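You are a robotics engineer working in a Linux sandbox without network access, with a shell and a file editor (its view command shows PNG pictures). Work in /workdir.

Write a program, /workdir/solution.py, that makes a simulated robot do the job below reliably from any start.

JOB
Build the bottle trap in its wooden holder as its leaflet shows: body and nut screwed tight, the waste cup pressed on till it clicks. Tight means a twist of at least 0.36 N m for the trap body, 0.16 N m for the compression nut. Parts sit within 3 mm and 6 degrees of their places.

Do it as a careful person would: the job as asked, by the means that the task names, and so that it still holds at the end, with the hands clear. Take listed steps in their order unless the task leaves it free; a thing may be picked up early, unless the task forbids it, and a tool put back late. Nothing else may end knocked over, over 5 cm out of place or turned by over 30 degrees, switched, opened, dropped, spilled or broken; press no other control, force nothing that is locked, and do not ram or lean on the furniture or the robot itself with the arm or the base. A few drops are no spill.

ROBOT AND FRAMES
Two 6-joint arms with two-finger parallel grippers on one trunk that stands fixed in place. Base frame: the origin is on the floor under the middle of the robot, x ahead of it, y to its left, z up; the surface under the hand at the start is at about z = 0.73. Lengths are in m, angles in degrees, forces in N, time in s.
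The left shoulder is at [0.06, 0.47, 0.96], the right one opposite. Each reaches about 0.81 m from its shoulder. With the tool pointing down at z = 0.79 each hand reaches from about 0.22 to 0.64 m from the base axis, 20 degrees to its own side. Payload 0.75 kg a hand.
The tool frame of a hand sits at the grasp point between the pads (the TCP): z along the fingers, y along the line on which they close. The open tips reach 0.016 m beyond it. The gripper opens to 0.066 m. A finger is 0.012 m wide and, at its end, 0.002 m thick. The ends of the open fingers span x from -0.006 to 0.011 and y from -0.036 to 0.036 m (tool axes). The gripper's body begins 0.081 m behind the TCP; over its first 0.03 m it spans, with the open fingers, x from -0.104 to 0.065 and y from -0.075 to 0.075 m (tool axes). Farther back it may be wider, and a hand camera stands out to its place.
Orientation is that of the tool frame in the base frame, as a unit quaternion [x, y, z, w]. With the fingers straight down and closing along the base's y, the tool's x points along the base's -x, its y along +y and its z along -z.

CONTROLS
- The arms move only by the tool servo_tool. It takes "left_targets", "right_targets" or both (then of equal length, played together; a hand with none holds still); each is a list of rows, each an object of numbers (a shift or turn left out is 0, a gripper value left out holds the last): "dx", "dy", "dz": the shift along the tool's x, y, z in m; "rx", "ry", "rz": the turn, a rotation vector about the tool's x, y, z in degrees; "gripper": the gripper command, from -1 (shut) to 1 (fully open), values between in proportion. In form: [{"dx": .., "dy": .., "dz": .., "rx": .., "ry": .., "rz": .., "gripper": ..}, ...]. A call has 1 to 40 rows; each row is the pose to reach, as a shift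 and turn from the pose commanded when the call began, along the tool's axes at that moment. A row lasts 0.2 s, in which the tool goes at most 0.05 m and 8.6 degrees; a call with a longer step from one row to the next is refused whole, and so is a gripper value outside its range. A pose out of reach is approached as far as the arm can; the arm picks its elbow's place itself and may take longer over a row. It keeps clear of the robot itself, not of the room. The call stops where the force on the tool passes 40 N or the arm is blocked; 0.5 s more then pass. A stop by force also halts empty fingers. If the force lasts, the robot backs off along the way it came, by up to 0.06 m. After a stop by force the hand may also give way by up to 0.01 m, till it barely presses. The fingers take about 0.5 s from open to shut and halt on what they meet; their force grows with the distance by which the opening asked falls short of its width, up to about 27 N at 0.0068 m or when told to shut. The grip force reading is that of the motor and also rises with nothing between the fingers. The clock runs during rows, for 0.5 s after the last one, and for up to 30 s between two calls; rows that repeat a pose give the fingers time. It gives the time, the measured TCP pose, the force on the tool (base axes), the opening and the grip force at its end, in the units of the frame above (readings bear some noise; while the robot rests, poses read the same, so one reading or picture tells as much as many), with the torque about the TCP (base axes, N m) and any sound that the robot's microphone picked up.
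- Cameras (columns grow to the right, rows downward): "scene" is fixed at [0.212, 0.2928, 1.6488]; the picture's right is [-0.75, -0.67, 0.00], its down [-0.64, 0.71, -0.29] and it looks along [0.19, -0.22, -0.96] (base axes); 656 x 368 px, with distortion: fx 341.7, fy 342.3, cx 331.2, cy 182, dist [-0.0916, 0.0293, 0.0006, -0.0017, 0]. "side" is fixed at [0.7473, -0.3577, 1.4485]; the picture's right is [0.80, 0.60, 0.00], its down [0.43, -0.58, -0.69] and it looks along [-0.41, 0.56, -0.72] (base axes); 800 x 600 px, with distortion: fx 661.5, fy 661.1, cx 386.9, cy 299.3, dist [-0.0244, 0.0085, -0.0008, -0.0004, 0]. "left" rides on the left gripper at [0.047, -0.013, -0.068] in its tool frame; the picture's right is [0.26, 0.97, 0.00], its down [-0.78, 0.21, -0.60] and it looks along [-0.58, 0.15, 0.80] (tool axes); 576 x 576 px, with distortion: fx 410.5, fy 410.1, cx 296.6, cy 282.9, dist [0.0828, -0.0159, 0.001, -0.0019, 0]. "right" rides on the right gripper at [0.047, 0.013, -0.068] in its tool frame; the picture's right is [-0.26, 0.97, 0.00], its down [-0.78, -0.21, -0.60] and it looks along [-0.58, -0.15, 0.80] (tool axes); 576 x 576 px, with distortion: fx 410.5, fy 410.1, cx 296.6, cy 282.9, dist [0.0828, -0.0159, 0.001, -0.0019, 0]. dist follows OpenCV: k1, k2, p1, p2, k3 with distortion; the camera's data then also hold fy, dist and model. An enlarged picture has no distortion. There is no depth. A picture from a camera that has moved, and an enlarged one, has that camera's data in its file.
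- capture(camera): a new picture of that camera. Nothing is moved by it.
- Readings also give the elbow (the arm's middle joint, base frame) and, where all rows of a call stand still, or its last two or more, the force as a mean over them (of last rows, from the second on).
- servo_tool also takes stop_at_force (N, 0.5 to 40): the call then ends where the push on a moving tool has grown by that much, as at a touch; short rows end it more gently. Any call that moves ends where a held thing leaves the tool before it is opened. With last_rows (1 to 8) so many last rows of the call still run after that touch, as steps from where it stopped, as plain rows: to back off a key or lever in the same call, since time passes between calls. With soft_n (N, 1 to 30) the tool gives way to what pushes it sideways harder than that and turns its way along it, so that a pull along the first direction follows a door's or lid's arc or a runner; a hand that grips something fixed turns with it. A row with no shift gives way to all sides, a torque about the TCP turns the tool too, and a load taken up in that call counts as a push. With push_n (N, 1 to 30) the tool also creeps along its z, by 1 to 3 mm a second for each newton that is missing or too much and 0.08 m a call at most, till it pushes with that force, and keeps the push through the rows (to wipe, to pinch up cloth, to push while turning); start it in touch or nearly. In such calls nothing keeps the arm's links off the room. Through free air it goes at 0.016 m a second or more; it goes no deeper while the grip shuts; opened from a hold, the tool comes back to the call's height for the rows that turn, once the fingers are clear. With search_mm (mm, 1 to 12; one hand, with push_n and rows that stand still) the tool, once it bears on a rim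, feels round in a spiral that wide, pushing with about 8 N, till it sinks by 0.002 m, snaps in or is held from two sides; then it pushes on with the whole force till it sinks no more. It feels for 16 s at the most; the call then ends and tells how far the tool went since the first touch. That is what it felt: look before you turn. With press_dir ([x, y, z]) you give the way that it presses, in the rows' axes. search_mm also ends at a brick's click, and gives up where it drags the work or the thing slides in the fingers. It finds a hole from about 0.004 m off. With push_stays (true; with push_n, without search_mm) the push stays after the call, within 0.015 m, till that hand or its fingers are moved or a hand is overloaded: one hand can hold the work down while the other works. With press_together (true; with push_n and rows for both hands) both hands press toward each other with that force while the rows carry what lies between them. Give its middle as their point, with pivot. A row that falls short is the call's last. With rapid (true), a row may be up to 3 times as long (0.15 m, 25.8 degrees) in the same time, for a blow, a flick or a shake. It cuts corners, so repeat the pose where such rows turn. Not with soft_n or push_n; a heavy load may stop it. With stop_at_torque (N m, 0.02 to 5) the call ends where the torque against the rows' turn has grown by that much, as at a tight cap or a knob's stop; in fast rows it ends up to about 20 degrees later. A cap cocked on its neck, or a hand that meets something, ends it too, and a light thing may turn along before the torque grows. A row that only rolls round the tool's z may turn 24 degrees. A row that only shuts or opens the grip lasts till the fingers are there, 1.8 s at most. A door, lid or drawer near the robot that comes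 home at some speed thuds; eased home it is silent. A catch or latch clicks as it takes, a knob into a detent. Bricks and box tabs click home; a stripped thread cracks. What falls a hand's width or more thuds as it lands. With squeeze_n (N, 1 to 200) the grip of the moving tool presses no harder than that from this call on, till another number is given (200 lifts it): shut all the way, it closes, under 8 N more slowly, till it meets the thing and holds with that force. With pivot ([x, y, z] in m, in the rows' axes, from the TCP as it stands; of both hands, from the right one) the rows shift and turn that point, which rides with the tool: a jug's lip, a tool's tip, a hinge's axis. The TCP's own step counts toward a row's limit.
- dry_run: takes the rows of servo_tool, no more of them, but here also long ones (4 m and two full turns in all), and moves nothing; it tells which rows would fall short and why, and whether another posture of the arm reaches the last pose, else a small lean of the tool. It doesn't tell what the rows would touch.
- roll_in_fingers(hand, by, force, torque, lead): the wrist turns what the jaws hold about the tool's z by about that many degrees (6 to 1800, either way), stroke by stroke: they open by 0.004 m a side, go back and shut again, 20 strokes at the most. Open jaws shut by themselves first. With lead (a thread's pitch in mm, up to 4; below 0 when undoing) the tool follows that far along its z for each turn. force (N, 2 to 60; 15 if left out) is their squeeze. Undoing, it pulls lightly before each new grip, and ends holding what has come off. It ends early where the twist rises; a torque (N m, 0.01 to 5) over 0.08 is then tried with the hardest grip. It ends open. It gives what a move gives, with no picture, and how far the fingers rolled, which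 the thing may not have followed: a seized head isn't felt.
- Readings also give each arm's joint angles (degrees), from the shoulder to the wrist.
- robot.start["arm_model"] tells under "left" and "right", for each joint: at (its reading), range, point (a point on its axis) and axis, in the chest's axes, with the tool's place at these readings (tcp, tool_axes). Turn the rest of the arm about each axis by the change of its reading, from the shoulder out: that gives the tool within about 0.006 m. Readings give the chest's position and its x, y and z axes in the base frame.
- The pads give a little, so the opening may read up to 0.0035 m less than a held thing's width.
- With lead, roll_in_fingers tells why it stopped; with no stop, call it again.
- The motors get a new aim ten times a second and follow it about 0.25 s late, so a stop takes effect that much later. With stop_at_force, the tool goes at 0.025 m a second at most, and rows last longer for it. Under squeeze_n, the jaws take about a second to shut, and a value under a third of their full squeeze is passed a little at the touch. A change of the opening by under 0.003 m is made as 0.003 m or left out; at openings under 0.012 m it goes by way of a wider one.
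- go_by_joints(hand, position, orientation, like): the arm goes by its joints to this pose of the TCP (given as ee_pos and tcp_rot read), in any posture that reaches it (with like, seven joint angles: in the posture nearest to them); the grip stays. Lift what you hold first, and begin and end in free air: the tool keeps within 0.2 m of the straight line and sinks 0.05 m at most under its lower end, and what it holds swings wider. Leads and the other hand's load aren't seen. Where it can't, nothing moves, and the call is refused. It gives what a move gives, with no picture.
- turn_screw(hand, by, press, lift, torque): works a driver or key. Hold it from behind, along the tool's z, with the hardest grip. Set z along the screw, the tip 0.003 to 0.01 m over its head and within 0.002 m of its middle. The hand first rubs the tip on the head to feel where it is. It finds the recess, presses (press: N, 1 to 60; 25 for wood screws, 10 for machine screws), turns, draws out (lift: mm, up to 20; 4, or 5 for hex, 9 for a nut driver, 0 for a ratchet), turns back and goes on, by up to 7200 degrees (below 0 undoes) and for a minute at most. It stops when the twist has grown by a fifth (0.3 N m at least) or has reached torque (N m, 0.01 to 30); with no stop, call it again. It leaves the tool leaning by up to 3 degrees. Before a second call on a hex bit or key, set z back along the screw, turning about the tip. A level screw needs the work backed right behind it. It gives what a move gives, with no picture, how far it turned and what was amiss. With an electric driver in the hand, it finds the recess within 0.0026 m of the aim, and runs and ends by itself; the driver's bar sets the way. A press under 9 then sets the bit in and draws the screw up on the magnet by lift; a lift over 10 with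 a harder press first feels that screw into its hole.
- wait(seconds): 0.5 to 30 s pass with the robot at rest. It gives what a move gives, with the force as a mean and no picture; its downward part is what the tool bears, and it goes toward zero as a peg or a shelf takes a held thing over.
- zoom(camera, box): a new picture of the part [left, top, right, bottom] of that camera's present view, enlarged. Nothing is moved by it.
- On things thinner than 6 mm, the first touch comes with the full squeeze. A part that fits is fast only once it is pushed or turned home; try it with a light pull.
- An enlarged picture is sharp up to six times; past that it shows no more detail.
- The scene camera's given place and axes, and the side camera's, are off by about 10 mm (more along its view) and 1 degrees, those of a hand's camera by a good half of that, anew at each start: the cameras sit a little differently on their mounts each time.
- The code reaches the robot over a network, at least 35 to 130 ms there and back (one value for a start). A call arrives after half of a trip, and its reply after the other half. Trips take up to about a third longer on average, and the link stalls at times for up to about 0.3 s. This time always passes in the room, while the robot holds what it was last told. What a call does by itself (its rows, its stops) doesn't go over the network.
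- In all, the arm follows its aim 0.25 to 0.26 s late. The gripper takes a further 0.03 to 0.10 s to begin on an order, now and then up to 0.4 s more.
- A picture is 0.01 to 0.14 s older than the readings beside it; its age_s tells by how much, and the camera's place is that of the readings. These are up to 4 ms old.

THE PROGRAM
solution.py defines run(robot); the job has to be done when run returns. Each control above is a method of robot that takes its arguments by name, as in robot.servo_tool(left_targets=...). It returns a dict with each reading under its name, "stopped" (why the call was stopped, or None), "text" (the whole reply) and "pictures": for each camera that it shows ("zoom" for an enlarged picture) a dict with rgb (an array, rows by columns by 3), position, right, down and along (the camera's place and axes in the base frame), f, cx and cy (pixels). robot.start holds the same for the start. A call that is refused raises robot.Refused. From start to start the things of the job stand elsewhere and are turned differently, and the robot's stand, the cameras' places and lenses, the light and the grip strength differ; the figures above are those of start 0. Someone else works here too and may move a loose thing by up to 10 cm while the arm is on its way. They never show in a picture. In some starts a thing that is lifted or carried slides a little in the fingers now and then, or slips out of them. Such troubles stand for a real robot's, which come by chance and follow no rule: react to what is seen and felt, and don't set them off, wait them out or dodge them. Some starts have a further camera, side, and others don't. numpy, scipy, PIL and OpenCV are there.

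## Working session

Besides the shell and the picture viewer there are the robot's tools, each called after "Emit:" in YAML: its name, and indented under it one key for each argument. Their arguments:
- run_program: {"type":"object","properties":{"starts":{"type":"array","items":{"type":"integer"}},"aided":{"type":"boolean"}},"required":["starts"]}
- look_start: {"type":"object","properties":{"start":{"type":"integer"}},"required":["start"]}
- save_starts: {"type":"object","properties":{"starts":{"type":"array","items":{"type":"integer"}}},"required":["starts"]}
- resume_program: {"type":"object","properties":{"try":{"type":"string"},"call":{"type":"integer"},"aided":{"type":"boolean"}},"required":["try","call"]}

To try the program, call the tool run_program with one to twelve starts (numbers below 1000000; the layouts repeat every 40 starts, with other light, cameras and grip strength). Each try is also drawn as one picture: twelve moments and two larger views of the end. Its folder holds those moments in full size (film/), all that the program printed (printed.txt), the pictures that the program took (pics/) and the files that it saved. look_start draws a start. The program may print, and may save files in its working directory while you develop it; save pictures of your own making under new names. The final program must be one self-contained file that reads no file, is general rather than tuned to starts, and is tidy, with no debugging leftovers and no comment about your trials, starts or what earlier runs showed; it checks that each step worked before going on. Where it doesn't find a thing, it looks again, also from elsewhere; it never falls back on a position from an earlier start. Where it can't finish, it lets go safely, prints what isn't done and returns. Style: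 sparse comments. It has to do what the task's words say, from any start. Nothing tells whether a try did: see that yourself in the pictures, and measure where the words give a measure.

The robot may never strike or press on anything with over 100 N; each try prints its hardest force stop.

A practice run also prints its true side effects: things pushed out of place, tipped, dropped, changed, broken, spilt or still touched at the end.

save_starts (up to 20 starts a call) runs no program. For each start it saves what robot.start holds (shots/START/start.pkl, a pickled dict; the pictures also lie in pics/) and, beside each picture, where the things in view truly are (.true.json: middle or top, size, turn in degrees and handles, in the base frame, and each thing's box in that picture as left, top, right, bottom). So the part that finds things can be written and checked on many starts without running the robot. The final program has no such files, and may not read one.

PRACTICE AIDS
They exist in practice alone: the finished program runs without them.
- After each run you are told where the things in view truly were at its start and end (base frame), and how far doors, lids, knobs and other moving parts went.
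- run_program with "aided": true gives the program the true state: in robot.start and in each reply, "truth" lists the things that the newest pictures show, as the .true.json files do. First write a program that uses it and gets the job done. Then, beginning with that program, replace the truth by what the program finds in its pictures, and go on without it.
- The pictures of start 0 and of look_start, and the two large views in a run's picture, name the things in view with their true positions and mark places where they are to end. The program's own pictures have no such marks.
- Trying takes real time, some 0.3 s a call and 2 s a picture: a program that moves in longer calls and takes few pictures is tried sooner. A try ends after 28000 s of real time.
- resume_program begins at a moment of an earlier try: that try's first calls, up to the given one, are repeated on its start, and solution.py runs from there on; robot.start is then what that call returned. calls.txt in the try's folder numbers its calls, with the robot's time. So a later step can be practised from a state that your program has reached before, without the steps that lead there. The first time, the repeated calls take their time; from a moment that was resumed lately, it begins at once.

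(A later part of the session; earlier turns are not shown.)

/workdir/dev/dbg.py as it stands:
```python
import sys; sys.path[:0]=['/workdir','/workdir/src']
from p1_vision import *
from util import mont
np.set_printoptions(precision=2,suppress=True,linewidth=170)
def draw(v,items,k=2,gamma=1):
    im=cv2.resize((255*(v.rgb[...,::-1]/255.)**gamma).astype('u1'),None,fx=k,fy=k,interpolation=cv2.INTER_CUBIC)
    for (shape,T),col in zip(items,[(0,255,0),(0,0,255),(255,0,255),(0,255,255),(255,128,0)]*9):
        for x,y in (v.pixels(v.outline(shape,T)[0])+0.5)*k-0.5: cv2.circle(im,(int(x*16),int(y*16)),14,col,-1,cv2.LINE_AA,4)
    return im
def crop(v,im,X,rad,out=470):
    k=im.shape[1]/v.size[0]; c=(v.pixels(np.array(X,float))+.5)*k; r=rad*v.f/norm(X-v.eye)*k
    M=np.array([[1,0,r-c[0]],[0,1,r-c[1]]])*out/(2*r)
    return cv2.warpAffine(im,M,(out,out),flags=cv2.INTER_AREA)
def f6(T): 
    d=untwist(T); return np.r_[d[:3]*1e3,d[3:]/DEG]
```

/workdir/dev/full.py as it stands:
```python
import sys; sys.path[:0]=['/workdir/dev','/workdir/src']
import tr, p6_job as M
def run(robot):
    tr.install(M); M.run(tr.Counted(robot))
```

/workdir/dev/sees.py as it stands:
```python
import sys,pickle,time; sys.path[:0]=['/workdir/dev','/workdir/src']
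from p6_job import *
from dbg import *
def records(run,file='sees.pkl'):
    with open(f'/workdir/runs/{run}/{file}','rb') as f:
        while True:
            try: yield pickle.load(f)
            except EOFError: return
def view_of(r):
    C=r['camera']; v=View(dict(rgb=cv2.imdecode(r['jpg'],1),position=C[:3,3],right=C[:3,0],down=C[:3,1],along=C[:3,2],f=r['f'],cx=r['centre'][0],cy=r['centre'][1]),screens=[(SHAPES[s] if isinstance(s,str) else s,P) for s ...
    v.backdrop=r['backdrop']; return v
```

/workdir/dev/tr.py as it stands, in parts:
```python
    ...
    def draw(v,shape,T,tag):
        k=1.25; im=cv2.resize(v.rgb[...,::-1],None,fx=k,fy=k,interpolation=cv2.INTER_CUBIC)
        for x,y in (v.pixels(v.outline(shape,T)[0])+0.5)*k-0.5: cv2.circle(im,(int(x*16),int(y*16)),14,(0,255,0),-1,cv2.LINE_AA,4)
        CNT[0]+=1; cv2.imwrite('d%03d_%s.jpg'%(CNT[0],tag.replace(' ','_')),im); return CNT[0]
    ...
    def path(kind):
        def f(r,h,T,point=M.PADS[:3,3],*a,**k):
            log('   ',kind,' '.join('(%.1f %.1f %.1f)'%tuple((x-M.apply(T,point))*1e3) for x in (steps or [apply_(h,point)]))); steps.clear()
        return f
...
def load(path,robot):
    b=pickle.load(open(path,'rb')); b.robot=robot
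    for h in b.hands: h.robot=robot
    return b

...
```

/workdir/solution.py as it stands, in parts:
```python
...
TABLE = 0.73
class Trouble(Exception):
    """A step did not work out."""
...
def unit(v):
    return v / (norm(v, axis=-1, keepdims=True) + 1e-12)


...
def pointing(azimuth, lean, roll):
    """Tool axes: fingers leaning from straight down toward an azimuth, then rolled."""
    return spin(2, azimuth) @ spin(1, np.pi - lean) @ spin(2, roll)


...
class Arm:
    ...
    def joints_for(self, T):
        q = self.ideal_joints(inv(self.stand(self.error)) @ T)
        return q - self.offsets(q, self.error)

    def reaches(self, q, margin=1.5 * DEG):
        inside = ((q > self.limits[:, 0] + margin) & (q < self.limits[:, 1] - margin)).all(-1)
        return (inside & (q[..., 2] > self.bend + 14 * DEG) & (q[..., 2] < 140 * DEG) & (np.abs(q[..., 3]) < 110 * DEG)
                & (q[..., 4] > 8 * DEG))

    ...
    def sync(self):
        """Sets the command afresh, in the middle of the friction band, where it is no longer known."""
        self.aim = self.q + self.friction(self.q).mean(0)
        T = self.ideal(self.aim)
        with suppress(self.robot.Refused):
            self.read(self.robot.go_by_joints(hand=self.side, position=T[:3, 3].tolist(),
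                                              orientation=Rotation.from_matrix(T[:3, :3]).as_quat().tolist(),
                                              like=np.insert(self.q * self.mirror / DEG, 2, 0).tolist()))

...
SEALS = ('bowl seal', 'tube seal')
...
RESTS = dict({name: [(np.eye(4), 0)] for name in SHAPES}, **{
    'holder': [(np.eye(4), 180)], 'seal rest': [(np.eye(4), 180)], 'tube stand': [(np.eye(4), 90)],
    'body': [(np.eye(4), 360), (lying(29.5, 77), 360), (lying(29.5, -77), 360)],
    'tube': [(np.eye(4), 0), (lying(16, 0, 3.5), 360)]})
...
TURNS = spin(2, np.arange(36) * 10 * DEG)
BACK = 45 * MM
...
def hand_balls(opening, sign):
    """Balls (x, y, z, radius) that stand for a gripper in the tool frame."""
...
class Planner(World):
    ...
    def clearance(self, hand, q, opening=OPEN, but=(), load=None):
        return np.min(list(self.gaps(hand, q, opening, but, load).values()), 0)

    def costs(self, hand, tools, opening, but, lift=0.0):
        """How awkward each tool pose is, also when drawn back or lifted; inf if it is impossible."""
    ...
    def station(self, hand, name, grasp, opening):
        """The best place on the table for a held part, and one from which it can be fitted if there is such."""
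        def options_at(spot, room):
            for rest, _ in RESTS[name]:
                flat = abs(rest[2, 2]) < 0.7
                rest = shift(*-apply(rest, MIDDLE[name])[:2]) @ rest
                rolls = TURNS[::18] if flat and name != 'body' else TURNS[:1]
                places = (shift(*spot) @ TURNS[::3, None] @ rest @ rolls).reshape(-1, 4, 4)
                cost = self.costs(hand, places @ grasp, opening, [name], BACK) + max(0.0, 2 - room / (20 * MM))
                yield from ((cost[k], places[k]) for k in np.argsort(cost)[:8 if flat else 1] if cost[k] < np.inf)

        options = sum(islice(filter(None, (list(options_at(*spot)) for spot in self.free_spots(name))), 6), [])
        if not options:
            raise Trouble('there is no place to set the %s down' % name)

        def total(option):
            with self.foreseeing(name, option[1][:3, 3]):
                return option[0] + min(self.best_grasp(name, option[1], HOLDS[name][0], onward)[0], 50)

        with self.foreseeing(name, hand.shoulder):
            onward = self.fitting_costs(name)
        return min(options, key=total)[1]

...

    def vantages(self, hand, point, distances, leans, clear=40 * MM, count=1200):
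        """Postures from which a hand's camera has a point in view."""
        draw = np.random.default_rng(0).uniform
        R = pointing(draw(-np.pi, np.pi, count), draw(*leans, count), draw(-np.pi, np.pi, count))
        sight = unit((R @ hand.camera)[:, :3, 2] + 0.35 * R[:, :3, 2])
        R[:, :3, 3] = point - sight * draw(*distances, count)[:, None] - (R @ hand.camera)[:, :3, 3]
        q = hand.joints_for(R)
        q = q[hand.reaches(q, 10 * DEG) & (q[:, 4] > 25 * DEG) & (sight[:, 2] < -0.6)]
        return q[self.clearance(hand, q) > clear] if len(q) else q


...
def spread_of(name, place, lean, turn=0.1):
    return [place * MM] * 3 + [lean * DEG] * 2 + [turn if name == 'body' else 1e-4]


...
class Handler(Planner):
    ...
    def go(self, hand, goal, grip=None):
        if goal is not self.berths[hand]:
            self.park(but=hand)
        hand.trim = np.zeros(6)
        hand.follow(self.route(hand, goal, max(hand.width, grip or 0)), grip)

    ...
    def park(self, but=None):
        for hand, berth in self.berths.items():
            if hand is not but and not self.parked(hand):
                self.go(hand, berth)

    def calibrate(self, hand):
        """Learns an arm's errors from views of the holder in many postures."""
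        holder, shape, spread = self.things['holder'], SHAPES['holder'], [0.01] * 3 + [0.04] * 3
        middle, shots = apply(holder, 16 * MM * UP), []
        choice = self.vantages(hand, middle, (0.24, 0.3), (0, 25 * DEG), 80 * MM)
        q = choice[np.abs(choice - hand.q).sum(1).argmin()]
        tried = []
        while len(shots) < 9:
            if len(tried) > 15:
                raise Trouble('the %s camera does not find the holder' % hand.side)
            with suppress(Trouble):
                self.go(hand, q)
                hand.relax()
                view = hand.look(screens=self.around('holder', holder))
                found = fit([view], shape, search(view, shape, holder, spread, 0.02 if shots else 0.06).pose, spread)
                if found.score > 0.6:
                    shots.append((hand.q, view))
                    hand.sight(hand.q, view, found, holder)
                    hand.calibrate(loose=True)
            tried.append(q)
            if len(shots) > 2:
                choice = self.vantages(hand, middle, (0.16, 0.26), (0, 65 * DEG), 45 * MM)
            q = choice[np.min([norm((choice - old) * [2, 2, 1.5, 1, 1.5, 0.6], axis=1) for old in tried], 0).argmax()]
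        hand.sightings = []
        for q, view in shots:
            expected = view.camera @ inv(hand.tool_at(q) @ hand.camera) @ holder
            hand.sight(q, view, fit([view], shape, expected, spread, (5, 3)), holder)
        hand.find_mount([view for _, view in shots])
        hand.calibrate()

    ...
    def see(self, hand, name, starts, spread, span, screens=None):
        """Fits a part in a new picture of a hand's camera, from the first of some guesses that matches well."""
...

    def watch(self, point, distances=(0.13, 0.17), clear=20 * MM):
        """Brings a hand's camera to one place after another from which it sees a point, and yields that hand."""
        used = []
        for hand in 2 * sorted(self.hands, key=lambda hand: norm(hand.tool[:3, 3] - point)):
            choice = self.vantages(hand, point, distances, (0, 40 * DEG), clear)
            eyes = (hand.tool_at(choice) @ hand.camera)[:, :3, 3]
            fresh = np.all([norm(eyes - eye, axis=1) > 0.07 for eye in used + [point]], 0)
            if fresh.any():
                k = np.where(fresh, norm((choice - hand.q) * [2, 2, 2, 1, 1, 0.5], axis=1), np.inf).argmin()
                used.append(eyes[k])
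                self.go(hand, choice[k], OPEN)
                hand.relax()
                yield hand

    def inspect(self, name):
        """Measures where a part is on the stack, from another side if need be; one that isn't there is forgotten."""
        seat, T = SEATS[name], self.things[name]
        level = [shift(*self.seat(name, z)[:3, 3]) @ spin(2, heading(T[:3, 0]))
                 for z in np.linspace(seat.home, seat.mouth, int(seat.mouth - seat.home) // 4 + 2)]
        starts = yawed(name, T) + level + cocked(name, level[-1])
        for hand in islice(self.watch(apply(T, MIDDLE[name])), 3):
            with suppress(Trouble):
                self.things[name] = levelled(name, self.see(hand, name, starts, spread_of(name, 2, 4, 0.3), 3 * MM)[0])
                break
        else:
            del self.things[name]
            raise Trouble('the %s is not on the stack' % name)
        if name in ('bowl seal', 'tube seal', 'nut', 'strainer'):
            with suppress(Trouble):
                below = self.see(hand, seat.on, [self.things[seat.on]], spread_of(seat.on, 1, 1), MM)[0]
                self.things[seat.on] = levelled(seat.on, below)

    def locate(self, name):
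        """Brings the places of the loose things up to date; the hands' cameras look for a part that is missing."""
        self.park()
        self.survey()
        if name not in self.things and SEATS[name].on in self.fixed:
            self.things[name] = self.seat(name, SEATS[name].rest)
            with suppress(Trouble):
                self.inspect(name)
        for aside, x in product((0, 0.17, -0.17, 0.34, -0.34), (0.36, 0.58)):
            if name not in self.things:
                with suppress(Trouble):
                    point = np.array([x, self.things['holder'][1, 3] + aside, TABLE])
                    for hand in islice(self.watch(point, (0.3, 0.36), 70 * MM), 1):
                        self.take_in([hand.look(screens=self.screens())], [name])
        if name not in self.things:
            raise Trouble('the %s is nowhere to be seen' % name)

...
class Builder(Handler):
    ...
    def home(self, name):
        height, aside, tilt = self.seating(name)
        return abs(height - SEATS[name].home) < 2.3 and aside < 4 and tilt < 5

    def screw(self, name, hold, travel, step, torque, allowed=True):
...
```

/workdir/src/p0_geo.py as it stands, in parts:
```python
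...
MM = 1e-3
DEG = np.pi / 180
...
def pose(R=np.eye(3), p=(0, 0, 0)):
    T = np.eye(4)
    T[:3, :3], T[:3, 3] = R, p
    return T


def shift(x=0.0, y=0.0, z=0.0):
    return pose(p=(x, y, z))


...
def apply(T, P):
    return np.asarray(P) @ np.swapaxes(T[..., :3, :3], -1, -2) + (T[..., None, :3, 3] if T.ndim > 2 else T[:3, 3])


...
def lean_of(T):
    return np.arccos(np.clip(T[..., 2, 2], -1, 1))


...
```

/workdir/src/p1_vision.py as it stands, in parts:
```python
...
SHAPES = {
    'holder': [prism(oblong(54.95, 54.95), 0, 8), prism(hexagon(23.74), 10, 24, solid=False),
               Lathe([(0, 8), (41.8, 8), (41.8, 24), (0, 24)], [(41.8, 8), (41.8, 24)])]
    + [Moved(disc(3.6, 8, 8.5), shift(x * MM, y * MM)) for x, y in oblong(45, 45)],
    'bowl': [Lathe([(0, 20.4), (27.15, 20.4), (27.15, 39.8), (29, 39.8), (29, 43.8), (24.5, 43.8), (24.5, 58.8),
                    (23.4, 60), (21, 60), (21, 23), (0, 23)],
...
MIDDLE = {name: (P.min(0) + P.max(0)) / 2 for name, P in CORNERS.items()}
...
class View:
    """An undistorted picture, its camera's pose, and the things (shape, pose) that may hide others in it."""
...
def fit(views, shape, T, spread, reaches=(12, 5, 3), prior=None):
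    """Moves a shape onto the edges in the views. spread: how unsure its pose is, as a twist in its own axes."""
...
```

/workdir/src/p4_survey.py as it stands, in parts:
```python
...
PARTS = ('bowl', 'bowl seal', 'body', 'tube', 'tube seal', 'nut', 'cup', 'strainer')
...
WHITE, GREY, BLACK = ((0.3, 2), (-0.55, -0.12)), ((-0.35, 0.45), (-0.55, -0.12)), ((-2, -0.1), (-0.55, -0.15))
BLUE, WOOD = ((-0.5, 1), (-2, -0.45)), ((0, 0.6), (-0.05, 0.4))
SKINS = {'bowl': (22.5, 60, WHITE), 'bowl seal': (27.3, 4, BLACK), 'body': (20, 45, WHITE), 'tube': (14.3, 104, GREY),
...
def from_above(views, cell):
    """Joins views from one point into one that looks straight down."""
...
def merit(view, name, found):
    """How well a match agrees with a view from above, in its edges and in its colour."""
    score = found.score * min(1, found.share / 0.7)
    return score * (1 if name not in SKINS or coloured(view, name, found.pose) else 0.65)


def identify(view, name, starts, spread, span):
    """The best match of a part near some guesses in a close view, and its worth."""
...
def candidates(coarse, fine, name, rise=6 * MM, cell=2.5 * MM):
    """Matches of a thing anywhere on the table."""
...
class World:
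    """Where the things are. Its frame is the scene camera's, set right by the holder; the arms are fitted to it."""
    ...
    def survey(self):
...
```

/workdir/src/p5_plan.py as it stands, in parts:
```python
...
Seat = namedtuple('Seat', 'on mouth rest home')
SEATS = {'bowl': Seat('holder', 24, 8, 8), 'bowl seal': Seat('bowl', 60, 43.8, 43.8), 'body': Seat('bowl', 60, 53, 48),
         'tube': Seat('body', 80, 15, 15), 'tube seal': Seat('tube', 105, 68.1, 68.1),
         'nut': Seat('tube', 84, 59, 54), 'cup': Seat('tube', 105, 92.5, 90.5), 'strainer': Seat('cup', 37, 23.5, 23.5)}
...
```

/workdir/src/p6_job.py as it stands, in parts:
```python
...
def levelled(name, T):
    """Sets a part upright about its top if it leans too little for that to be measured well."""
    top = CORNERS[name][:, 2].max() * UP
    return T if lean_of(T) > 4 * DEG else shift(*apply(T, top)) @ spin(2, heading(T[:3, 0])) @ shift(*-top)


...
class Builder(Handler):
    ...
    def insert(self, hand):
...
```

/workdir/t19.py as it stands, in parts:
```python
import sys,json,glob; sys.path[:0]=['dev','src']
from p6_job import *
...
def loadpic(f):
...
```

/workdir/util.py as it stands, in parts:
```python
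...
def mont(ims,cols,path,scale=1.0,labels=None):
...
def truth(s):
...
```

```bash
cd /workdir; cat t2.py t3.py | cut -c1-260; cat util.py | head -30; ls runs | head -40 | tr '\n' ' '
```

```text
import sys,pickle,time; sys.path[:0]=['/workdir/dev','/workdir/src']
from p4_survey import *
from dbg import *
from util import truth
N={'bowl':'trap bowl','body':'trap body','tube':'inlet tube','nut':'compression nut','cup':'waste cup','strainer':'basket strainer','leaflet':'trap leaflet'}
ims=[]
class R: pass
for s in eval(sys.argv[1]):
    out,r,st=pickle.load(open(f'runs/033_start{s}/tiles.pkl','rb')); pics=[z for b,z in out]
    R.start=st; w=World(R); w.overview=lambda:pics
    t=time.time(); seen=w.survey(); t1=time.time()-t;  w.survey(); t2=time.time()-t-t1
    th=truth(s); th.update({t['name']:t for t in r['truth']})
    d={n:apply(T,MIDDLE[n])-th[N.get(n,n)]['centre'] for n,T in w.things.items() if N.get(n,n) in th}
    m=np.median(list(d.values()),0)
    print(s,'%.1f %.1f'%(t1,t2),'missing',set(SHAPES)-set(w.things),'off',m*1e3,'yaw %.1f'%(heading(w.things['holder'][:3,0])/DEG),{n:np.round((x-m)*1e3).tolist() for n,x in d.items() if norm(x-m)>.005})
    pickle.dump(w.things,open(f'v/things{s}.pkl','wb'))
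    fine=from_above([View(p,w.camera) for p in pics],.6*MM); im=draw(fine,[(SHAPES[n],T) for n,T in w.things.items() if n!='leaflet'],1)
    cv2.polylines(im,[fine.pixels(apply(w.things['leaflet'],[[0,-.21,0],[0,.21,0]])).astype('i4')],False,(0,0,255),2)
    y=int(fine.pixels(w.things['holder'][:3,3])[0]); ims.append(im[170:1100,max(0,y-640):y+520])
mont(ims[:4],2,'v/a.png',.62)
import sys,pickle,time; sys.path[:0]=['/workdir/dev','/workdir/src']
from p4_survey import *
from dbg import *
from util import truth
s=int(sys.argv[1])
out,r,st=pickle.load(open(f'runs/033_start{s}/tiles.pkl','rb')); pics=[z for b,z in out]
cam=View(pics[0]).given; print(cam)
fine=from_above(pics,cam,.6*MM); coarse=from_above(pics,cam,1.3*MM)
it=[]
for n in SHAPES:
    c=candidates(coarse,fine,n,RESTS.get(n,[(np.eye(4),20 if n=='leaflet' else 0)])); it.append((SHAPES[n],c[0].pose))
cv2.imwrite('v/a.png',draw(fine,it,1)[150:1100,300:1500])
import json,glob,os,pickle,numpy as np,cv2
def mont(ims,cols,path,scale=1.0,labels=None):
    ims=[cv2.resize(i,None,fx=scale,fy=scale,interpolation=cv2.INTER_AREA if scale<1 else cv2.INTER_CUBIC) if scale!=1 else i.copy() for i in ims]
    ims=[cv2.cvtColor(i,cv2.COLOR_GRAY2BGR) if i.ndim==2 else i for i in ims]
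    h=max(i.shape[0] for i in ims); w=max(i.shape[1] for i in ims)
    rows=(len(ims)+cols-1)//cols
    o=np.zeros((rows*h,cols*w,3),np.uint8)
    for j,im in enumerate(ims):
        if labels is not None: cv2.putText(im,str(labels[j]),(4,18),0,0.6,(0,255,255),2)
        o[(j//cols)*h:(j//cols)*h+im.shape[0],(j%cols)*w:(j%cols)*w+im.shape[1]]=im
    cv2.imwrite(path,o)
def start(s): return pickle.load(open(f'shots/{s}/start.pkl','rb'))
def truth(s):
    th={}
    for f in glob.glob(f'shots/{s}/pics/*.true.json'):
        for t in json.load(open(f))['things']: th[t['name']]=t
    return th
def bgr(p): return cv2.cvtColor(p['rgb'],cv2.COLOR_RGB2BGR)
def plots(series,cols,path,W=420,H=300):
    """series: list of (title,[(x,y,colour,line)])"""
    ims=[]
    for title,ss in series:
        im=np.full((H,W,3),255,'u1'); X=np.concatenate([s[0] for s in ss]); Y=np.concatenate([s[1] for s in ss])
        x0,x1,y0,y1=X.min(),X.max()+1e-9,Y.min(),Y.max()+1e-9
        f=lambda x,y:(int(45+(x-x0)/(x1-x0)*(W-55)),int(H-20-(y-y0)/(y1-y0)*(H-45)))
        for lo,hi,ax in((x0,x1,0),(y0,y1,1)):
            st=10**np.floor(np.log10((hi-lo)/3)); st*=5 if (hi-lo)/st>16 else 2 if (hi-lo)/st>8 else 1
            for t in np.arange(np.ceil(lo/st),hi/st)*st:
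                a,b=(f(t,y0),f(t,y1)) if ax==0 else (f(x0,t),f(x1,t)); cv2.line(im,a,b,(225,225,225))
                cv2.putText(im,'%g'%round(t,6),(a[0]-10,H-5) if ax==0 else (2,a[1]+4),0,.38,(0,0,0))
001_start0 003_start0 004_start0 005_start0 007_start0 007_start1 007_start2 008_start0 009_start0 010_start0 011_start0 012_start0 013_start0 014_start0 015_start0 016_start0 017_start0 018_start0 019_start0 019_start1 019_start2 020_start0 021_start0 022_start0 023_start0 024_start0 025_start0 026_start0 027_start0 028_start0 029_start0 030_start0 031_start0 032_start0 033_start0 033_start1 033_start2 033_start3 033_start4 033_start5 
```

```bash
cd /workdir; cat > t27.py <<'E'
import sys,pickle,time; sys.path[:0]=['/workdir/dev',sys.argv[2] if len(sys.argv)>2 else '/workdir/src']
from p4_survey import *
np.set_printoptions(precision=1,suppress=True,linewidth=170)
from util import truth
N={'bowl':'trap bowl','body':'trap body','tube':'inlet tube','nut':'compression nut','cup':'waste cup','strainer':'basket strainer','leaflet':'trap leaflet'}
class R: pass
for s in eval(sys.argv[1]):
    out,r,st=pickle.load(open(f'runs/033_start{s}/tiles.pkl','rb')); pics=[z for b,z in out]
    R.start=st; w=World(R); w.overview=lambda:pics
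    t=time.time(); seen=w.survey(); t1=time.time()-t
    th=truth(s); th.update({t['name']:t for t in r['truth']})
    d={n:apply(T,MIDDLE[n])-th[N.get(n,n)]['centre'] for n,T in w.things.items() if N.get(n,n) in th}
    m=np.median(list(d.values()),0)
    views=[View(p,w.camera) for p in pics]; fine=from_above(views,.6*MM); coarse=from_above(views,1.3*MM); o=[]
    for n in PARTS:
        c=[(merit(fine,n,f),norm((apply(f.pose,MIDDLE[n])-apply(w.things[n],MIDDLE[n]))[:2])<0.012) for f in candidates(coarse,fine,n)]
        o.append('%s %.2f/%.2f'%(n,max([a for a,b in c if b]+[0]),max([a for a,b in c if not b]+[0])))
    print(s,'%.1f'%t1,'miss',set(SHAPES)-set(w.things),{n:np.round((x-m)*1e3).tolist() for n,x in d.items() if norm(x-m)>.005},' '.join(o))
E
python t27.py "range(0,10,2)" & python t27.py "range(1,10,2)"; wait
```

```text
1 11.6 miss set() {} bowl 0.74/0.31 bowl seal 0.93/0.53 body 0.79/0.68 tube 0.81/0.44 tube seal 0.84/0.35 nut 0.80/0.34 cup 0.85/0.47 strainer 0.92/0.49
3 11.6 miss set() {'nut': [5.0, 3.0, 0.0], 'drip dish': [-6.0, -1.0, -0.0], 'tank cap': [-6.0, 2.0, -0.0], 'bristle head': [-5.0, 1.0, 0.0], 'soap tank': [-7.0, -5.0, -0.0]} bowl 0.72/0.36 bowl seal 0.92/0.36 body 0.76/0.40 tube 0.77/0.49 tube seal 0.94/0.38 nut 0.77/0.41 cup 0.84/0.49 strainer 0.87/0.51
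5 12.1 miss set() {} bowl 0.76/0.46 bowl seal 0.98/0.39 body 0.76/0.33 tube 0.79/0.69 tube seal 0.97/0.36 nut 0.78/0.52 cup 0.85/0.46 strainer 0.85/0.57
7 11.7 miss set() {} bowl 0.87/0.43 bowl seal 0.98/0.50 body 0.80/0.64 tube 0.82/0.51 tube seal 0.91/0.40 nut 0.79/0.55 cup 0.86/0.48 strainer 0.90/0.59
9 11.6 miss set() {} bowl 0.73/0.48 bowl seal 0.98/0.35 body 0.75/0.36 tube 0.80/0.67 tube seal 0.96/0.42 nut 0.79/0.39 cup 0.87/0.45 strainer 0.91/0.59
0 11.9 miss set() {} bowl 0.72/0.40 bowl seal 0.96/0.37 body 0.77/0.66 tube 0.78/0.48 tube seal 0.88/0.42 nut 0.76/0.40 cup 0.87/0.50 strainer 0.92/0.55
2 11.9 miss set() {} bowl 0.70/0.33 bowl seal 0.91/0.34 body 0.75/0.34 tube 0.83/0.50 tube seal 0.88/0.39 nut 0.77/0.45 cup 0.87/0.47 strainer 0.90/0.51
4 11.8 miss set() {} bowl 0.72/0.39 bowl seal 0.97/0.45 body 0.77/0.68 tube 0.80/0.53 tube seal 0.90/0.40 nut 0.74/0.49 cup 0.81/0.44 strainer 0.92/0.55
6 11.8 miss set() {'cup': [-5.0, -3.0, 0.0], 'tube': [-1.0, -5.0, 3.0], 'drip dish': [6.0, 1.0, -0.0], 'tank cap': [5.0, -4.0, -0.0], 'bristle head': [6.0, -1.0, 0.0]} bowl 0.74/0.31 bowl seal 0.92/0.34 body 0.67/0.35 tube 0.82/0.48 tube seal 0.82/0.36 nut 0.77/0.40 cup 0.86/0.56 strainer 0.90/0.46
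8 11.7 miss set() {'leaflet': [4.0, -7.0, -1.0]} bowl 0.81/0.39 bowl seal 0.97/0.41 body 0.71/0.61 tube 0.80/0.39 tube seal 0.90/0.42 nut 0.75/0.47 cup 0.86/0.47 strainer 0.95/0.52
```

```bash
cd /workdir; for p in "tube seal" "bowl seal"; do echo $p; grep -h "see .* $p d" runs/05[1-6]*/log.txt | sed 's/.*tone //' | python -c "
import sys,numpy as np
a=np.array([l.split() for l in sys.stdin if len(l.split())==2],float); print(len(a),np.percentile(a,[0,2,10,50,90,98,100],axis=0).T.round(2))"; done
cat > t28.py <<'E'
import sys,json,glob; sys.path[:0]=['dev','src']
from t19 import *
for n in (504,507,518,523,528):
    p=loadpic(f'runs/057_start1/pics/{n}_zoom.png'); v=View(p); b=View(loadpic(sorted(glob.glob('runs/057_start1/pics/*_right.png'))[1])).backdrop
    t=v.tones-b; m=t[...,1]<-0.7; print(n,b,np.percentile(t[m],[10,50,90],axis=0)[:,:2].T)
E
python t28.py
```

```text
tube seal
110 [[-0.55 -0.49 -0.42 -0.28  0.03  0.12  0.18]
 [-1.1  -1.09 -1.06 -0.99 -0.82 -0.3  -0.26]]
bowl seal
105 [[-0.9  -0.86 -0.79 -0.68 -0.47 -0.41 -0.37]
 [-0.44 -0.44 -0.4  -0.37 -0.3  -0.29 -0.29]]
504 [4.72 0.27 0.  ] [[-0.7  -0.41 -0.12]
 [-1.09 -0.95 -0.74]]
507 [4.72 0.27 0.  ] [[-0.71 -0.44 -0.18]
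 [-1.07 -0.91 -0.74]]
518 [4.72 0.27 0.  ] [[-0.76 -0.64 -0.49]
 [-0.93 -0.81 -0.73]]
523 [4.72 0.27 0.  ] [[-0.72 -0.6  -0.45]
 [-0.94 -0.81 -0.73]]
528 [4.72 0.27 0.  ] [[-0.71 -0.6  -0.45]
 [-0.95 -0.82 -0.75]]
```

```bash
cd /workdir; cat > e.py <<'E'
from dev.ed import *
sub(P4,"BLUE, WOOD = ((-0.5, 1), (-2, -0.45))","BLUE, WOOD = ((-1.5, 1), (-2, -0.45))")
sub(P5,"Seat('tube', 105, 68.1, 68.1)","Seat('tube', 105, 68, 68)")
E
python e.py; cat > t29.py <<'E'
import sys; sys.path.insert(0,'dev')
from sees import *
np.set_printoptions(precision=1,suppress=True,linewidth=170)
for run in sys.argv[1:]:
    last=None
    for r in records(run):
        if r['caller']!='inspect': continue
        v=view_of(r); T,w=identify(v,r['name'],r['starts'],*r['args']); s='%s %d %s %.2f lean %.1f at %s'%(run[-1],r['n'],r['name'],w,lean_of(T)/DEG,T[:3,3]*1e3)
        T=levelled(r['name'],T)
        if last and SEATS[last[0]].on==r['name'] and len(r['starts'])==1:
            X=inv(T)@last[1]; print(last[2],'|',r['name'],'%.2f'%w,f6(inv(r['starts'][0])@T)[:3],'-> h %.1f aside %.1f'%(X[2,3]*1e3,norm(X[:2,3])*1e3)); last=None
        else:
            if last: print(last[2])
            last=r['name'],T,s
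E
python t29.py 056_start3 056_start7 > v/o1.txt & python t29.py 056_start6 056_start8 >v/o2.txt; wait; cat v/o1.txt v/o2.txt
```

```text
3 5 bowl 0.69 lean 0.0 at [519.9 -53.1 739. ]
3 20 bowl seal 0.77 lean 0.5 at [519.7 -53.3 782.2] | bowl 0.69 [ 0.1 -0.3 -1. ] -> h 44.6 aside 0.2
3 29 body 0.67 lean 0.5 at [520.3 -54.1 791.5]
3 32 body 0.73 lean 0.5 at [519.6 -53.6 786.5]
3 35 body 0.67 lean 0.5 at [519.5 -53.4 786.2]
3 40 tube 0.82 lean 0.3 at [519.8 -53.5 801.6]
3 55 tube seal 0.76 lean 0.6 at [520.1 -53.2 868.9] | tube 0.82 [0.3 0.  0.9] -> h 67.2 aside 0.5
3 61 nut 0.81 lean 0.2 at [519.7 -53.8 861.3] | tube 0.80 [0.1 0.6 0.7] -> h 59.2 aside 0.7
3 65 nut 0.80 lean 0.1 at [519.8 -53.7 856. ] | tube 0.80 [-0.  -0.6 -0.3] -> h 54.4 aside 0.3
3 69 nut 0.76 lean 0.4 at [519.3 -53.4 856.2] | tube 0.85 [-0.6 -0.7 -0. ] -> h 54.7 aside 0.6
3 75 cup 0.82 lean 0.0 at [518.6 -53.8 893.8]
3 76 cup 0.85 lean 0.0 at [519.  -53.9 892.9]
3 81 strainer 0.84 lean 0.3 at [518.  -53.6 916.1] | cup 0.90 [ 0.2  0.1 -0.3] -> h 23.5 aside 1.2
7 8 bowl 0.76 lean 0.1 at [ 427.2 -114.5  738.7]
7 32 bowl seal 0.74 lean 13.4 at [ 426.9 -114.8  789.5] | bowl 0.79 [-0.   0.9 -0.2] -> h 51.3 aside 0.5
7 34 bowl seal 0.77 lean 13.2 at [ 427.2 -114.9  789.6] | bowl 0.79 [ 0.2 -0.8  0.3] -> h 51.1 aside 0.5
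7 38 bowl seal 0.80 lean 12.4 at [ 427.2 -115.5  789.5] | bowl 0.79 [-0.5 -0.2  1.1] -> h 50.0 aside 0.5
7 42 bowl seal 0.84 lean 0.0 at [ 427.3 -114.5  782.9] | bowl 0.78 [ 0.7  0.1 -1.2] -> h 44.6 aside 0.5
7 48 body 0.78 lean 0.4 at [ 428.  -114.1  790.8]
7 51 body 0.77 lean 0.3 at [ 427.3 -114.5  785.8]
7 54 body 0.70 lean 0.6 at [ 427.2 -114.4  786.1]
7 59 tube 0.80 lean 0.1 at [ 426.9 -115.2  801.8]
7 72 tube seal 0.89 lean 19.6 at [ 427.  -114.7  900.9] | tube 0.82 [-0.2  0.3  0.7] -> h 99.5 aside 0.4
7 74 tube seal 0.82 lean 19.6 at [ 426.9 -114.7  901. ] | tube 0.81 [ 0.  -0.1  1. ] -> h 99.3 aside 0.3
7 84 tube seal 0.78 lean 14.5 at [ 428.  -115.3  900.4] | tube 0.88 [-0.4 -1.4 -0.3] -> h 98.5 aside 0.1
7 86 tube seal 0.87 lean 17.5 at [ 428.  -115.1  900.8] | tube 0.86 [-0.2 -0.1 -1.9] -> h 99.1 aside 0.2
7 109 tube seal 0.77 lean 12.1 at [ 428.  -114.4  869.2] | tube 0.80 [-0.1  0.5  0.2] -> h 67.9 aside 0.8
7 111 tube seal 0.89 lean 10.0 at [ 427.3 -114.2  868.7]
7 112 tube seal 0.84 lean 0.3 at [ 427.6 -115.3  869.8] | tube 0.81 [-1.  -0.3  1.4] -> h 67.8 aside 0.3
7 118 nut 0.82 lean 0.4 at [ 427.3 -114.6  860.8] | tube 0.82 [-1.1 -0.  -0.3] -> h 59.1 aside 1.2
7 122 nut 0.82 lean 0.2 at [ 427.5 -114.6  856.2] | tube 0.89 [ 0.4  1.4 -3.1] -> h 58.1 aside 1.1
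7 124 nut 0.81 lean 0.2 at [ 427.5 -114.8  856.3] | tube 0.84 [ 0.3 -0.5  4.2] -> h 54.7 aside 0.4
7 128 nut 0.82 lean 0.1 at [ 427.7 -114.7  855.8] | tube 0.84 [-0.   0.1  0.2] -> h 54.6 aside 0.7
7 132 nut 0.79 lean 0.2 at [ 427.8 -114.8  856.2] | tube 0.82 [ 0.  -0.1  1.3] -> h 54.4 aside 0.7
7 138 cup 0.88 lean 0.1 at [ 426.4 -115.4  893.6]
7 139 cup 0.88 lean 0.1 at [ 427.  -115.6  892.9]
7 144 strainer 0.87 lean 0.2 at [ 426.2 -115.1  916.3] | cup 0.92 [ 0.2  0.5 -0.3] -> h 23.6 aside 0.7
6 5 bowl 0.74 lean 0.1 at [418.7 -93.5 738.7]
6 14 bowl seal 0.76 lean 0.2 at [418.7 -94.3 782.6] | bowl 0.73 [-0.1 -0.1 -0.6] -> h 44.6 aside 0.6
6 20 body 0.72 lean 0.4 at [418.8 -95.2 791.5]
6 23 body 0.73 lean 0.6 at [418.3 -94.2 785.8]
6 26 body 0.74 lean 0.6 at [418.5 -94.6 786. ]
6 34 tube 0.86 lean 0.1 at [419.1 -93.7 801.2]
6 47 tube seal 0.89 lean 10.2 at [418.8 -93.  868.8]
6 48 tube seal 0.77 lean 0.1 at [418.4 -93.9 869.4] | tube 0.78 [1.  0.6 1.7] -> h 66.9 aside 0.5
6 54 nut 0.79 lean 0.1 at [418.3 -94.2 861.3] | tube 0.81 [-0.2 -0.7  0.2] -> h 59.4 aside 0.7
6 58 nut 0.81 lean 0.5 at [418.  -94.  856.3] | tube 0.85 [ 0.6 -0.3  0.8] -> h 54.3 aside 0.7
6 62 nut 0.80 lean 0.3 at [418.1 -93.9 856.1] | tube 0.82 [-0.1 -0.3  0.5] -> h 54.3 aside 1.0
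6 68 cup 0.85 lean 0.1 at [418.7 -92.8 894.1]
6 69 cup 0.86 lean 0.2 at [418.5 -93.2 892.8]
6 74 strainer 0.87 lean 0.2 at [417.5 -92.5 915.9] | cup 0.90 [-0.3 -0.2  0. ] -> h 23.1 aside 1.2
8 5 bowl 0.69 lean 0.1 at [445.   68.9 738.7]
8 16 bowl seal 0.80 lean 0.5 at [444.3  69.2 782.4] | bowl 0.72 [ 0.1  0.1 -0.4] -> h 44.1 aside 0.6
8 25 body 0.68 lean 0.5 at [444.2  69.5 791.7]
8 28 body 0.65 lean 0.4 at [444.6  68.7 786.3]
8 31 body 0.66 lean 0.3 at [444.3  68.9 786.3]
8 36 tube 0.79 lean 0.2 at [444.9  69.6 801.6]
8 53 tube seal 0.83 lean 0.2 at [445.5  69.2 869.1] | tube 0.75 [ 0.2 -0.1 -0.4] -> h 67.2 aside 0.5
8 59 nut 0.76 lean 0.2 at [444.2  69.4 860.9] | tube 0.80 [ 0.5 -0.6  0.2] -> h 59.2 aside 1.2
8 63 nut 0.70 lean 0.3 at [444.1  68.9 856.3] | tube 0.79 [-0.9  0.2  0.5] -> h 54.2 aside 0.2
8 65 nut 0.74 lean 0.2 at [444.   69.2 856.4] | tube 0.80 [-0.1 -0.2  0.8] -> h 54.2 aside 0.1
8 69 nut 0.75 lean 0.1 at [444.1  68.7 856.4] | tube 0.77 [0.5 0.  0.4] -> h 54.4 aside 0.3
8 73 nut 0.75 lean 0.2 at [444.3  69.  856.3] | tube 0.82 [-0.2  0.3  0.6] -> h 54.3 aside 0.3
8 79 cup 0.81 lean 0.1 at [445.1  68.9 894.1]
8 80 cup 0.81 lean 0.0 at [444.8  69.  892.8]
8 85 strainer 0.81 lean 0.3 at [444.7  70.2 916.3] | cup 0.88 [ 0.1 -0.3  0.5] -> h 22.9 aside 1.4
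```

```bash
cd /workdir; cat > t30.py <<'E'
import sys; sys.path.insert(0,'dev')
from sees import *
ims=[]
for a in sys.argv[1:]:
    run,n=a.split(':')
    for r in records(run.replace('_','_start')):
        if r['n']!=int(n): continue
        v=view_of(r); T,w=identify(v,r['name'],r['starts'],*r['args']); sh=SHAPES[r['name']]
        f=fit([v],sh,T,r['args'][0],(3,)); L=shift(*T[:3,3]); g=fit([v],sh,L,[2*MM]*3+[0.003]*3,(12,6,3))
        print(a,'%.2f'%w,lean_of(T)/DEG,f[1:4],g[1:4],g.pose[:3,3])
        ims+=[draw(v,[(sh,T)],1,.7),draw(v,[(sh,g.pose)],1,.7)]
mont(ims,4 if len(ims)>2 else 2,'v/a.png',.62)
E
python t30.py 056_6:47 056_7:111 056_7:109 056_7:84
```

```text
056_6:47 0.89 10.178240699908832 (np.float64(0.8876466231584274), 67, np.float64(0.44370860927152317)) (np.float64(0.777521357364338), 80, np.float64(0.5633802816901409)) [ 0.42 -0.09  0.87]
056_7:111 0.89 9.95692638263645 (np.float64(0.8948556357379055), 97, np.float64(0.5187165775401069)) (np.float64(0.7759058164586927), 103, np.float64(0.5852272727272727)) [ 0.43 -0.11  0.87]
056_7:109 0.77 12.06604953602927 (np.float64(0.7777055437188701), 216, np.float64(0.5070422535211268)) (np.float64(0.7652643429098589), 243, np.float64(0.6029776674937966)) [ 0.43 -0.11  0.87]
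056_7:84 0.78 14.485527246667564 (np.float64(0.7906772292108416), 409, np.float64(0.8503118503118503)) (np.float64(0.6825824840165569), 395, np.float64(0.8643326039387309)) [ 0.43 -0.12  0.9 ]
```

View /workdir/v/a.png

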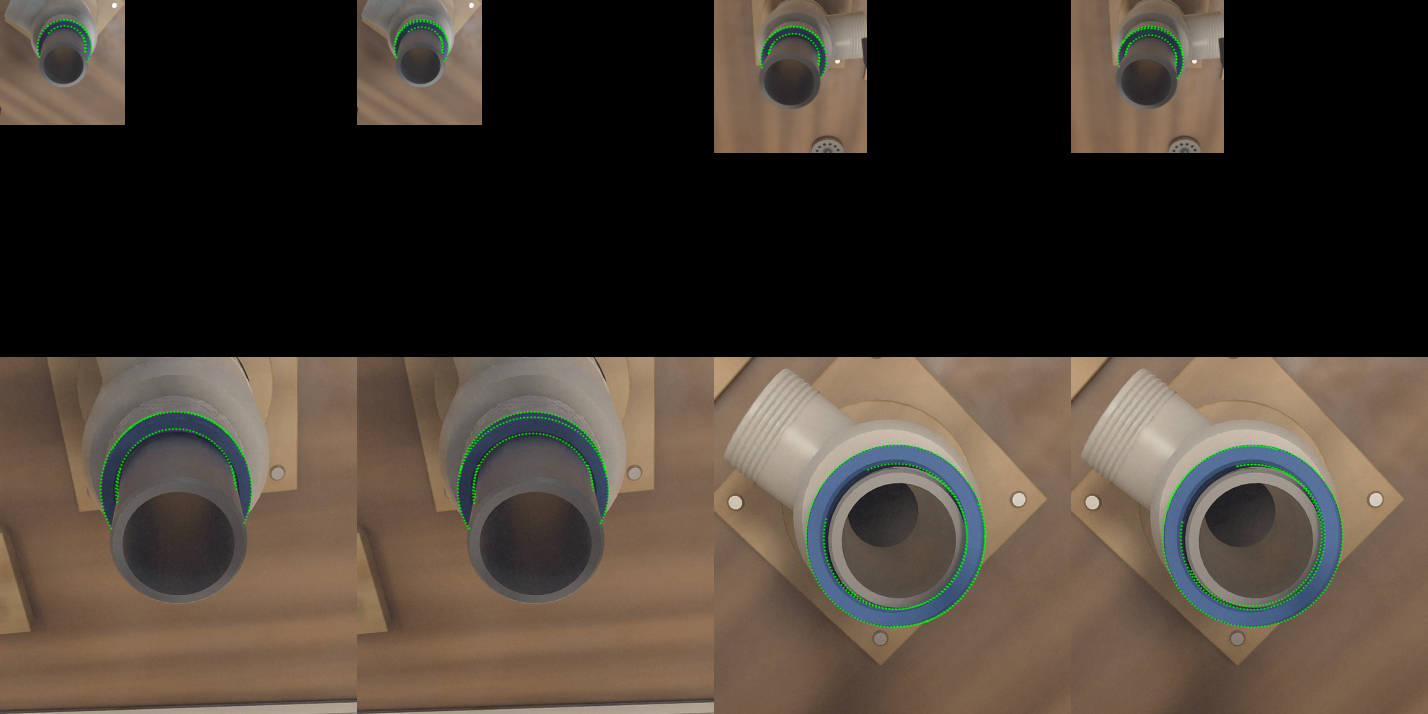

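```bash
cd /workdir; cat > e.py <<'E'
from dev.ed import *
cut(P6,"        for hand in islice(self.watch(apply(T, MIDDLE[name])), 3):","    def locate(","""        for hand in islice(self.watch(apply(T, MIDDLE[name]), (0.13, 0.17), (28, 53), 20 * MM), 3):
            with suppress(Trouble):
                self.things[name] = levelled(name, self.see(hand, name, starts, spread_of(name, 2, 4, 0.3), 3 * MM)[0])
                return
        del self.things[name]
        raise Trouble('the %s is not on the stack' % name)

""")
sub(P6,"def watch(self, point, distances=(0.13, 0.17), clear=20 * MM):","def watch(self, point, distances, slants, clear):")
sub(P6,"self.vantages(hand, point, distances, (0, 40 * DEG), clear)","self.vantages(hand, point, distances, slants, 45, clear)")
sub(P6,"self.watch(point, (0.3, 0.36), 70 * MM)","self.watch(point, (0.3, 0.36), (0, 35), 70 * MM)")
sub(P6,"self.vantages(hand, middle, (0.24, 0.3), (0, 25 * DEG), 80 * MM)","self.vantages(hand, middle, (0.24, 0.3), (0, 53), 25, 80 * MM)")
sub(P6,"self.vantages(hand, middle, (0.16, 0.26), (0, 65 * DEG), 45 * MM)","self.vantages(hand, middle, (0.16, 0.26), (0, 53), 65, 45 * MM)")
cut(P5,"    def vantages(",None,'''    def vantages(self, hand, point, distances, slants, lean, clear, count=1500):
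        """Postures from which a hand's camera sees a point; slants and lean (degrees) bound sight line and fingers."""
        draw = np.random.default_rng(0).uniform
        R = pointing(draw(-np.pi, np.pi, count), draw(0, lean * DEG, count), draw(-np.pi, np.pi, count))
        sight = unit((R @ hand.camera)[:, :3, 2] + 0.35 * R[:, :3, 2])
        R[:, :3, 3] = point - sight * draw(*distances, count)[:, None] - (R @ hand.camera)[:, :3, 3]
        q, slant = hand.joints_for(R), np.arccos(-sight[:, 2]) / DEG
        q = q[hand.reaches(q, 10 * DEG) & (q[:, 4] > 25 * DEG) & (slant > slants[0]) & (slant < slants[1])]
        return q[self.clearance(hand, q) > clear] if len(q) else q
''')
sub(P6,"""                self.go(hand, berth)

    def calibrate""","""                self.go(hand, berth)
                hand.sync()

    def calibrate""")
sub(P2,'''"""Sets the command afresh, in the middle of the friction band, where it is no longer known."""''','''"""Sets the command afresh, in the middle of the friction band: it drifts, and a stop leaves it unknown."""''')
sub(P6,"aside < 4 and tilt < 5\n","aside < 4 and tilt < (13 if name in SEALS else 5)\n")
cut(P5,"        def options_at(spot, room):","        options = sum(","""        tips = apply(grasp, hand_balls(opening, hand.sign)[:8, :3])

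        def options_at(spot, room):
            for rest, _ in RESTS[name]:
                flat = abs(rest[2, 2]) < 0.7
                rest = shift(*-apply(rest, MIDDLE[name])[:2]) @ rest
                rolls = TURNS[::18] if flat and name != 'body' else TURNS[:1]
                places = (shift(*spot) @ TURNS[::3, None] @ rest @ rolls).reshape(-1, 4, 4)
                drop = np.clip(TABLE + MM - apply(places, tips)[..., 2].min(1), 0, 12 * MM)
                places[:, 2, 3] += drop
                cost = self.costs(hand, places @ grasp, opening, [name], BACK) + drop / MM + max(0, 2 - room / (20 * MM))
                yield from ((cost[k], places[k]) for k in np.argsort(cost)[:8 if flat else 1] if cost[k] < np.inf)

""")
E
python e.py; cp dev/full.py solution.py; python -c "import sys; sys.path[:0]=['src']; import p6_job"
```

```text
(no output)
```

Emit:
run_program:
  starts: [1]

```text
start 1: the program ran to its end; ended at 1292 s after 798 calls; force stops 0; side effects: none; picture: runs/058_start1/film.png
truly, at the start (base frame, m): trap bowl middle [0.607, -0.085, 0.76], turned -13.0 degrees; bowl seal middle [0.347, -0.005, 0.746], turned -80.0 degrees; inlet tube middle [0.395, -0.231, 0.782], turned 7.0 degrees; tube seal middle [0.361, -0.084, 0.747], turned -80.0 degrees; basket strainer middle [0.367, 0.097, 0.744], turned 102.0 degrees; trap body middle [0.595, 0.13, 0.756], turned 166.0 degrees; compression nut middle [0.478, 0.092, 0.742], turned 161.0 degrees; waste cup middle [0.582, -0.261, 0.749], turned 91.0 degrees; seal rest middle [0.353, -0.04, 0.737], turned 10.0 degrees; tube stand middle [0.575, -0.185, 0.747], turned -90.0 degrees; soap tank middle [0.36, 0.26, 0.753], turned -90.0 degrees; drip dish middle [0.445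, 0.26, 0.738], turned -90.0 degrees
truly, at the end (base frame, m): trap bowl middle [0.485, -0.06, 0.768], turned -33.0 degrees; bowl seal middle [0.485, -0.06, 0.784], turned -45.0 degrees; inlet tube middle [0.486, -0.06, 0.853], turned -36.0 degrees; tube seal middle [0.485, -0.06, 0.872], turned -44.0 degrees; basket strainer middle [0.486, -0.059, 0.929], turned 89.0 degrees; trap body middle [0.481, -0.07, 0.826], turned -113.0 degrees; compression nut middle [0.485, -0.06, 0.867], turned -102.0 degrees; waste cup middle [0.486, -0.06, 0.911], turned 89.0 degrees; plate divider middle [0.425, -0.63, 0.778], turned -90.0 degrees; plate divider middle [0.465, -0.63, 0.778], turned -90.0 degrees; green tea towel middle [0.451, 0.609, 0.754], its own corners [[0.445, 0.627, 0.733], [0.538, 0.499, 0.745], [0.37, 0.535, 0.733], [0.41, 0.743, 0.733]], 23% lying open; plate divider middle [0.505, -0.63, 0.778], turned -90.0 degrees; divider block middle [0.505, -0.63, 0.741], turned -90.0 degrees; plate divider middle [0.545, -0.63, 0.778], turned -90.0 degrees
Trouble: the body is not tight
The trap is built.
```

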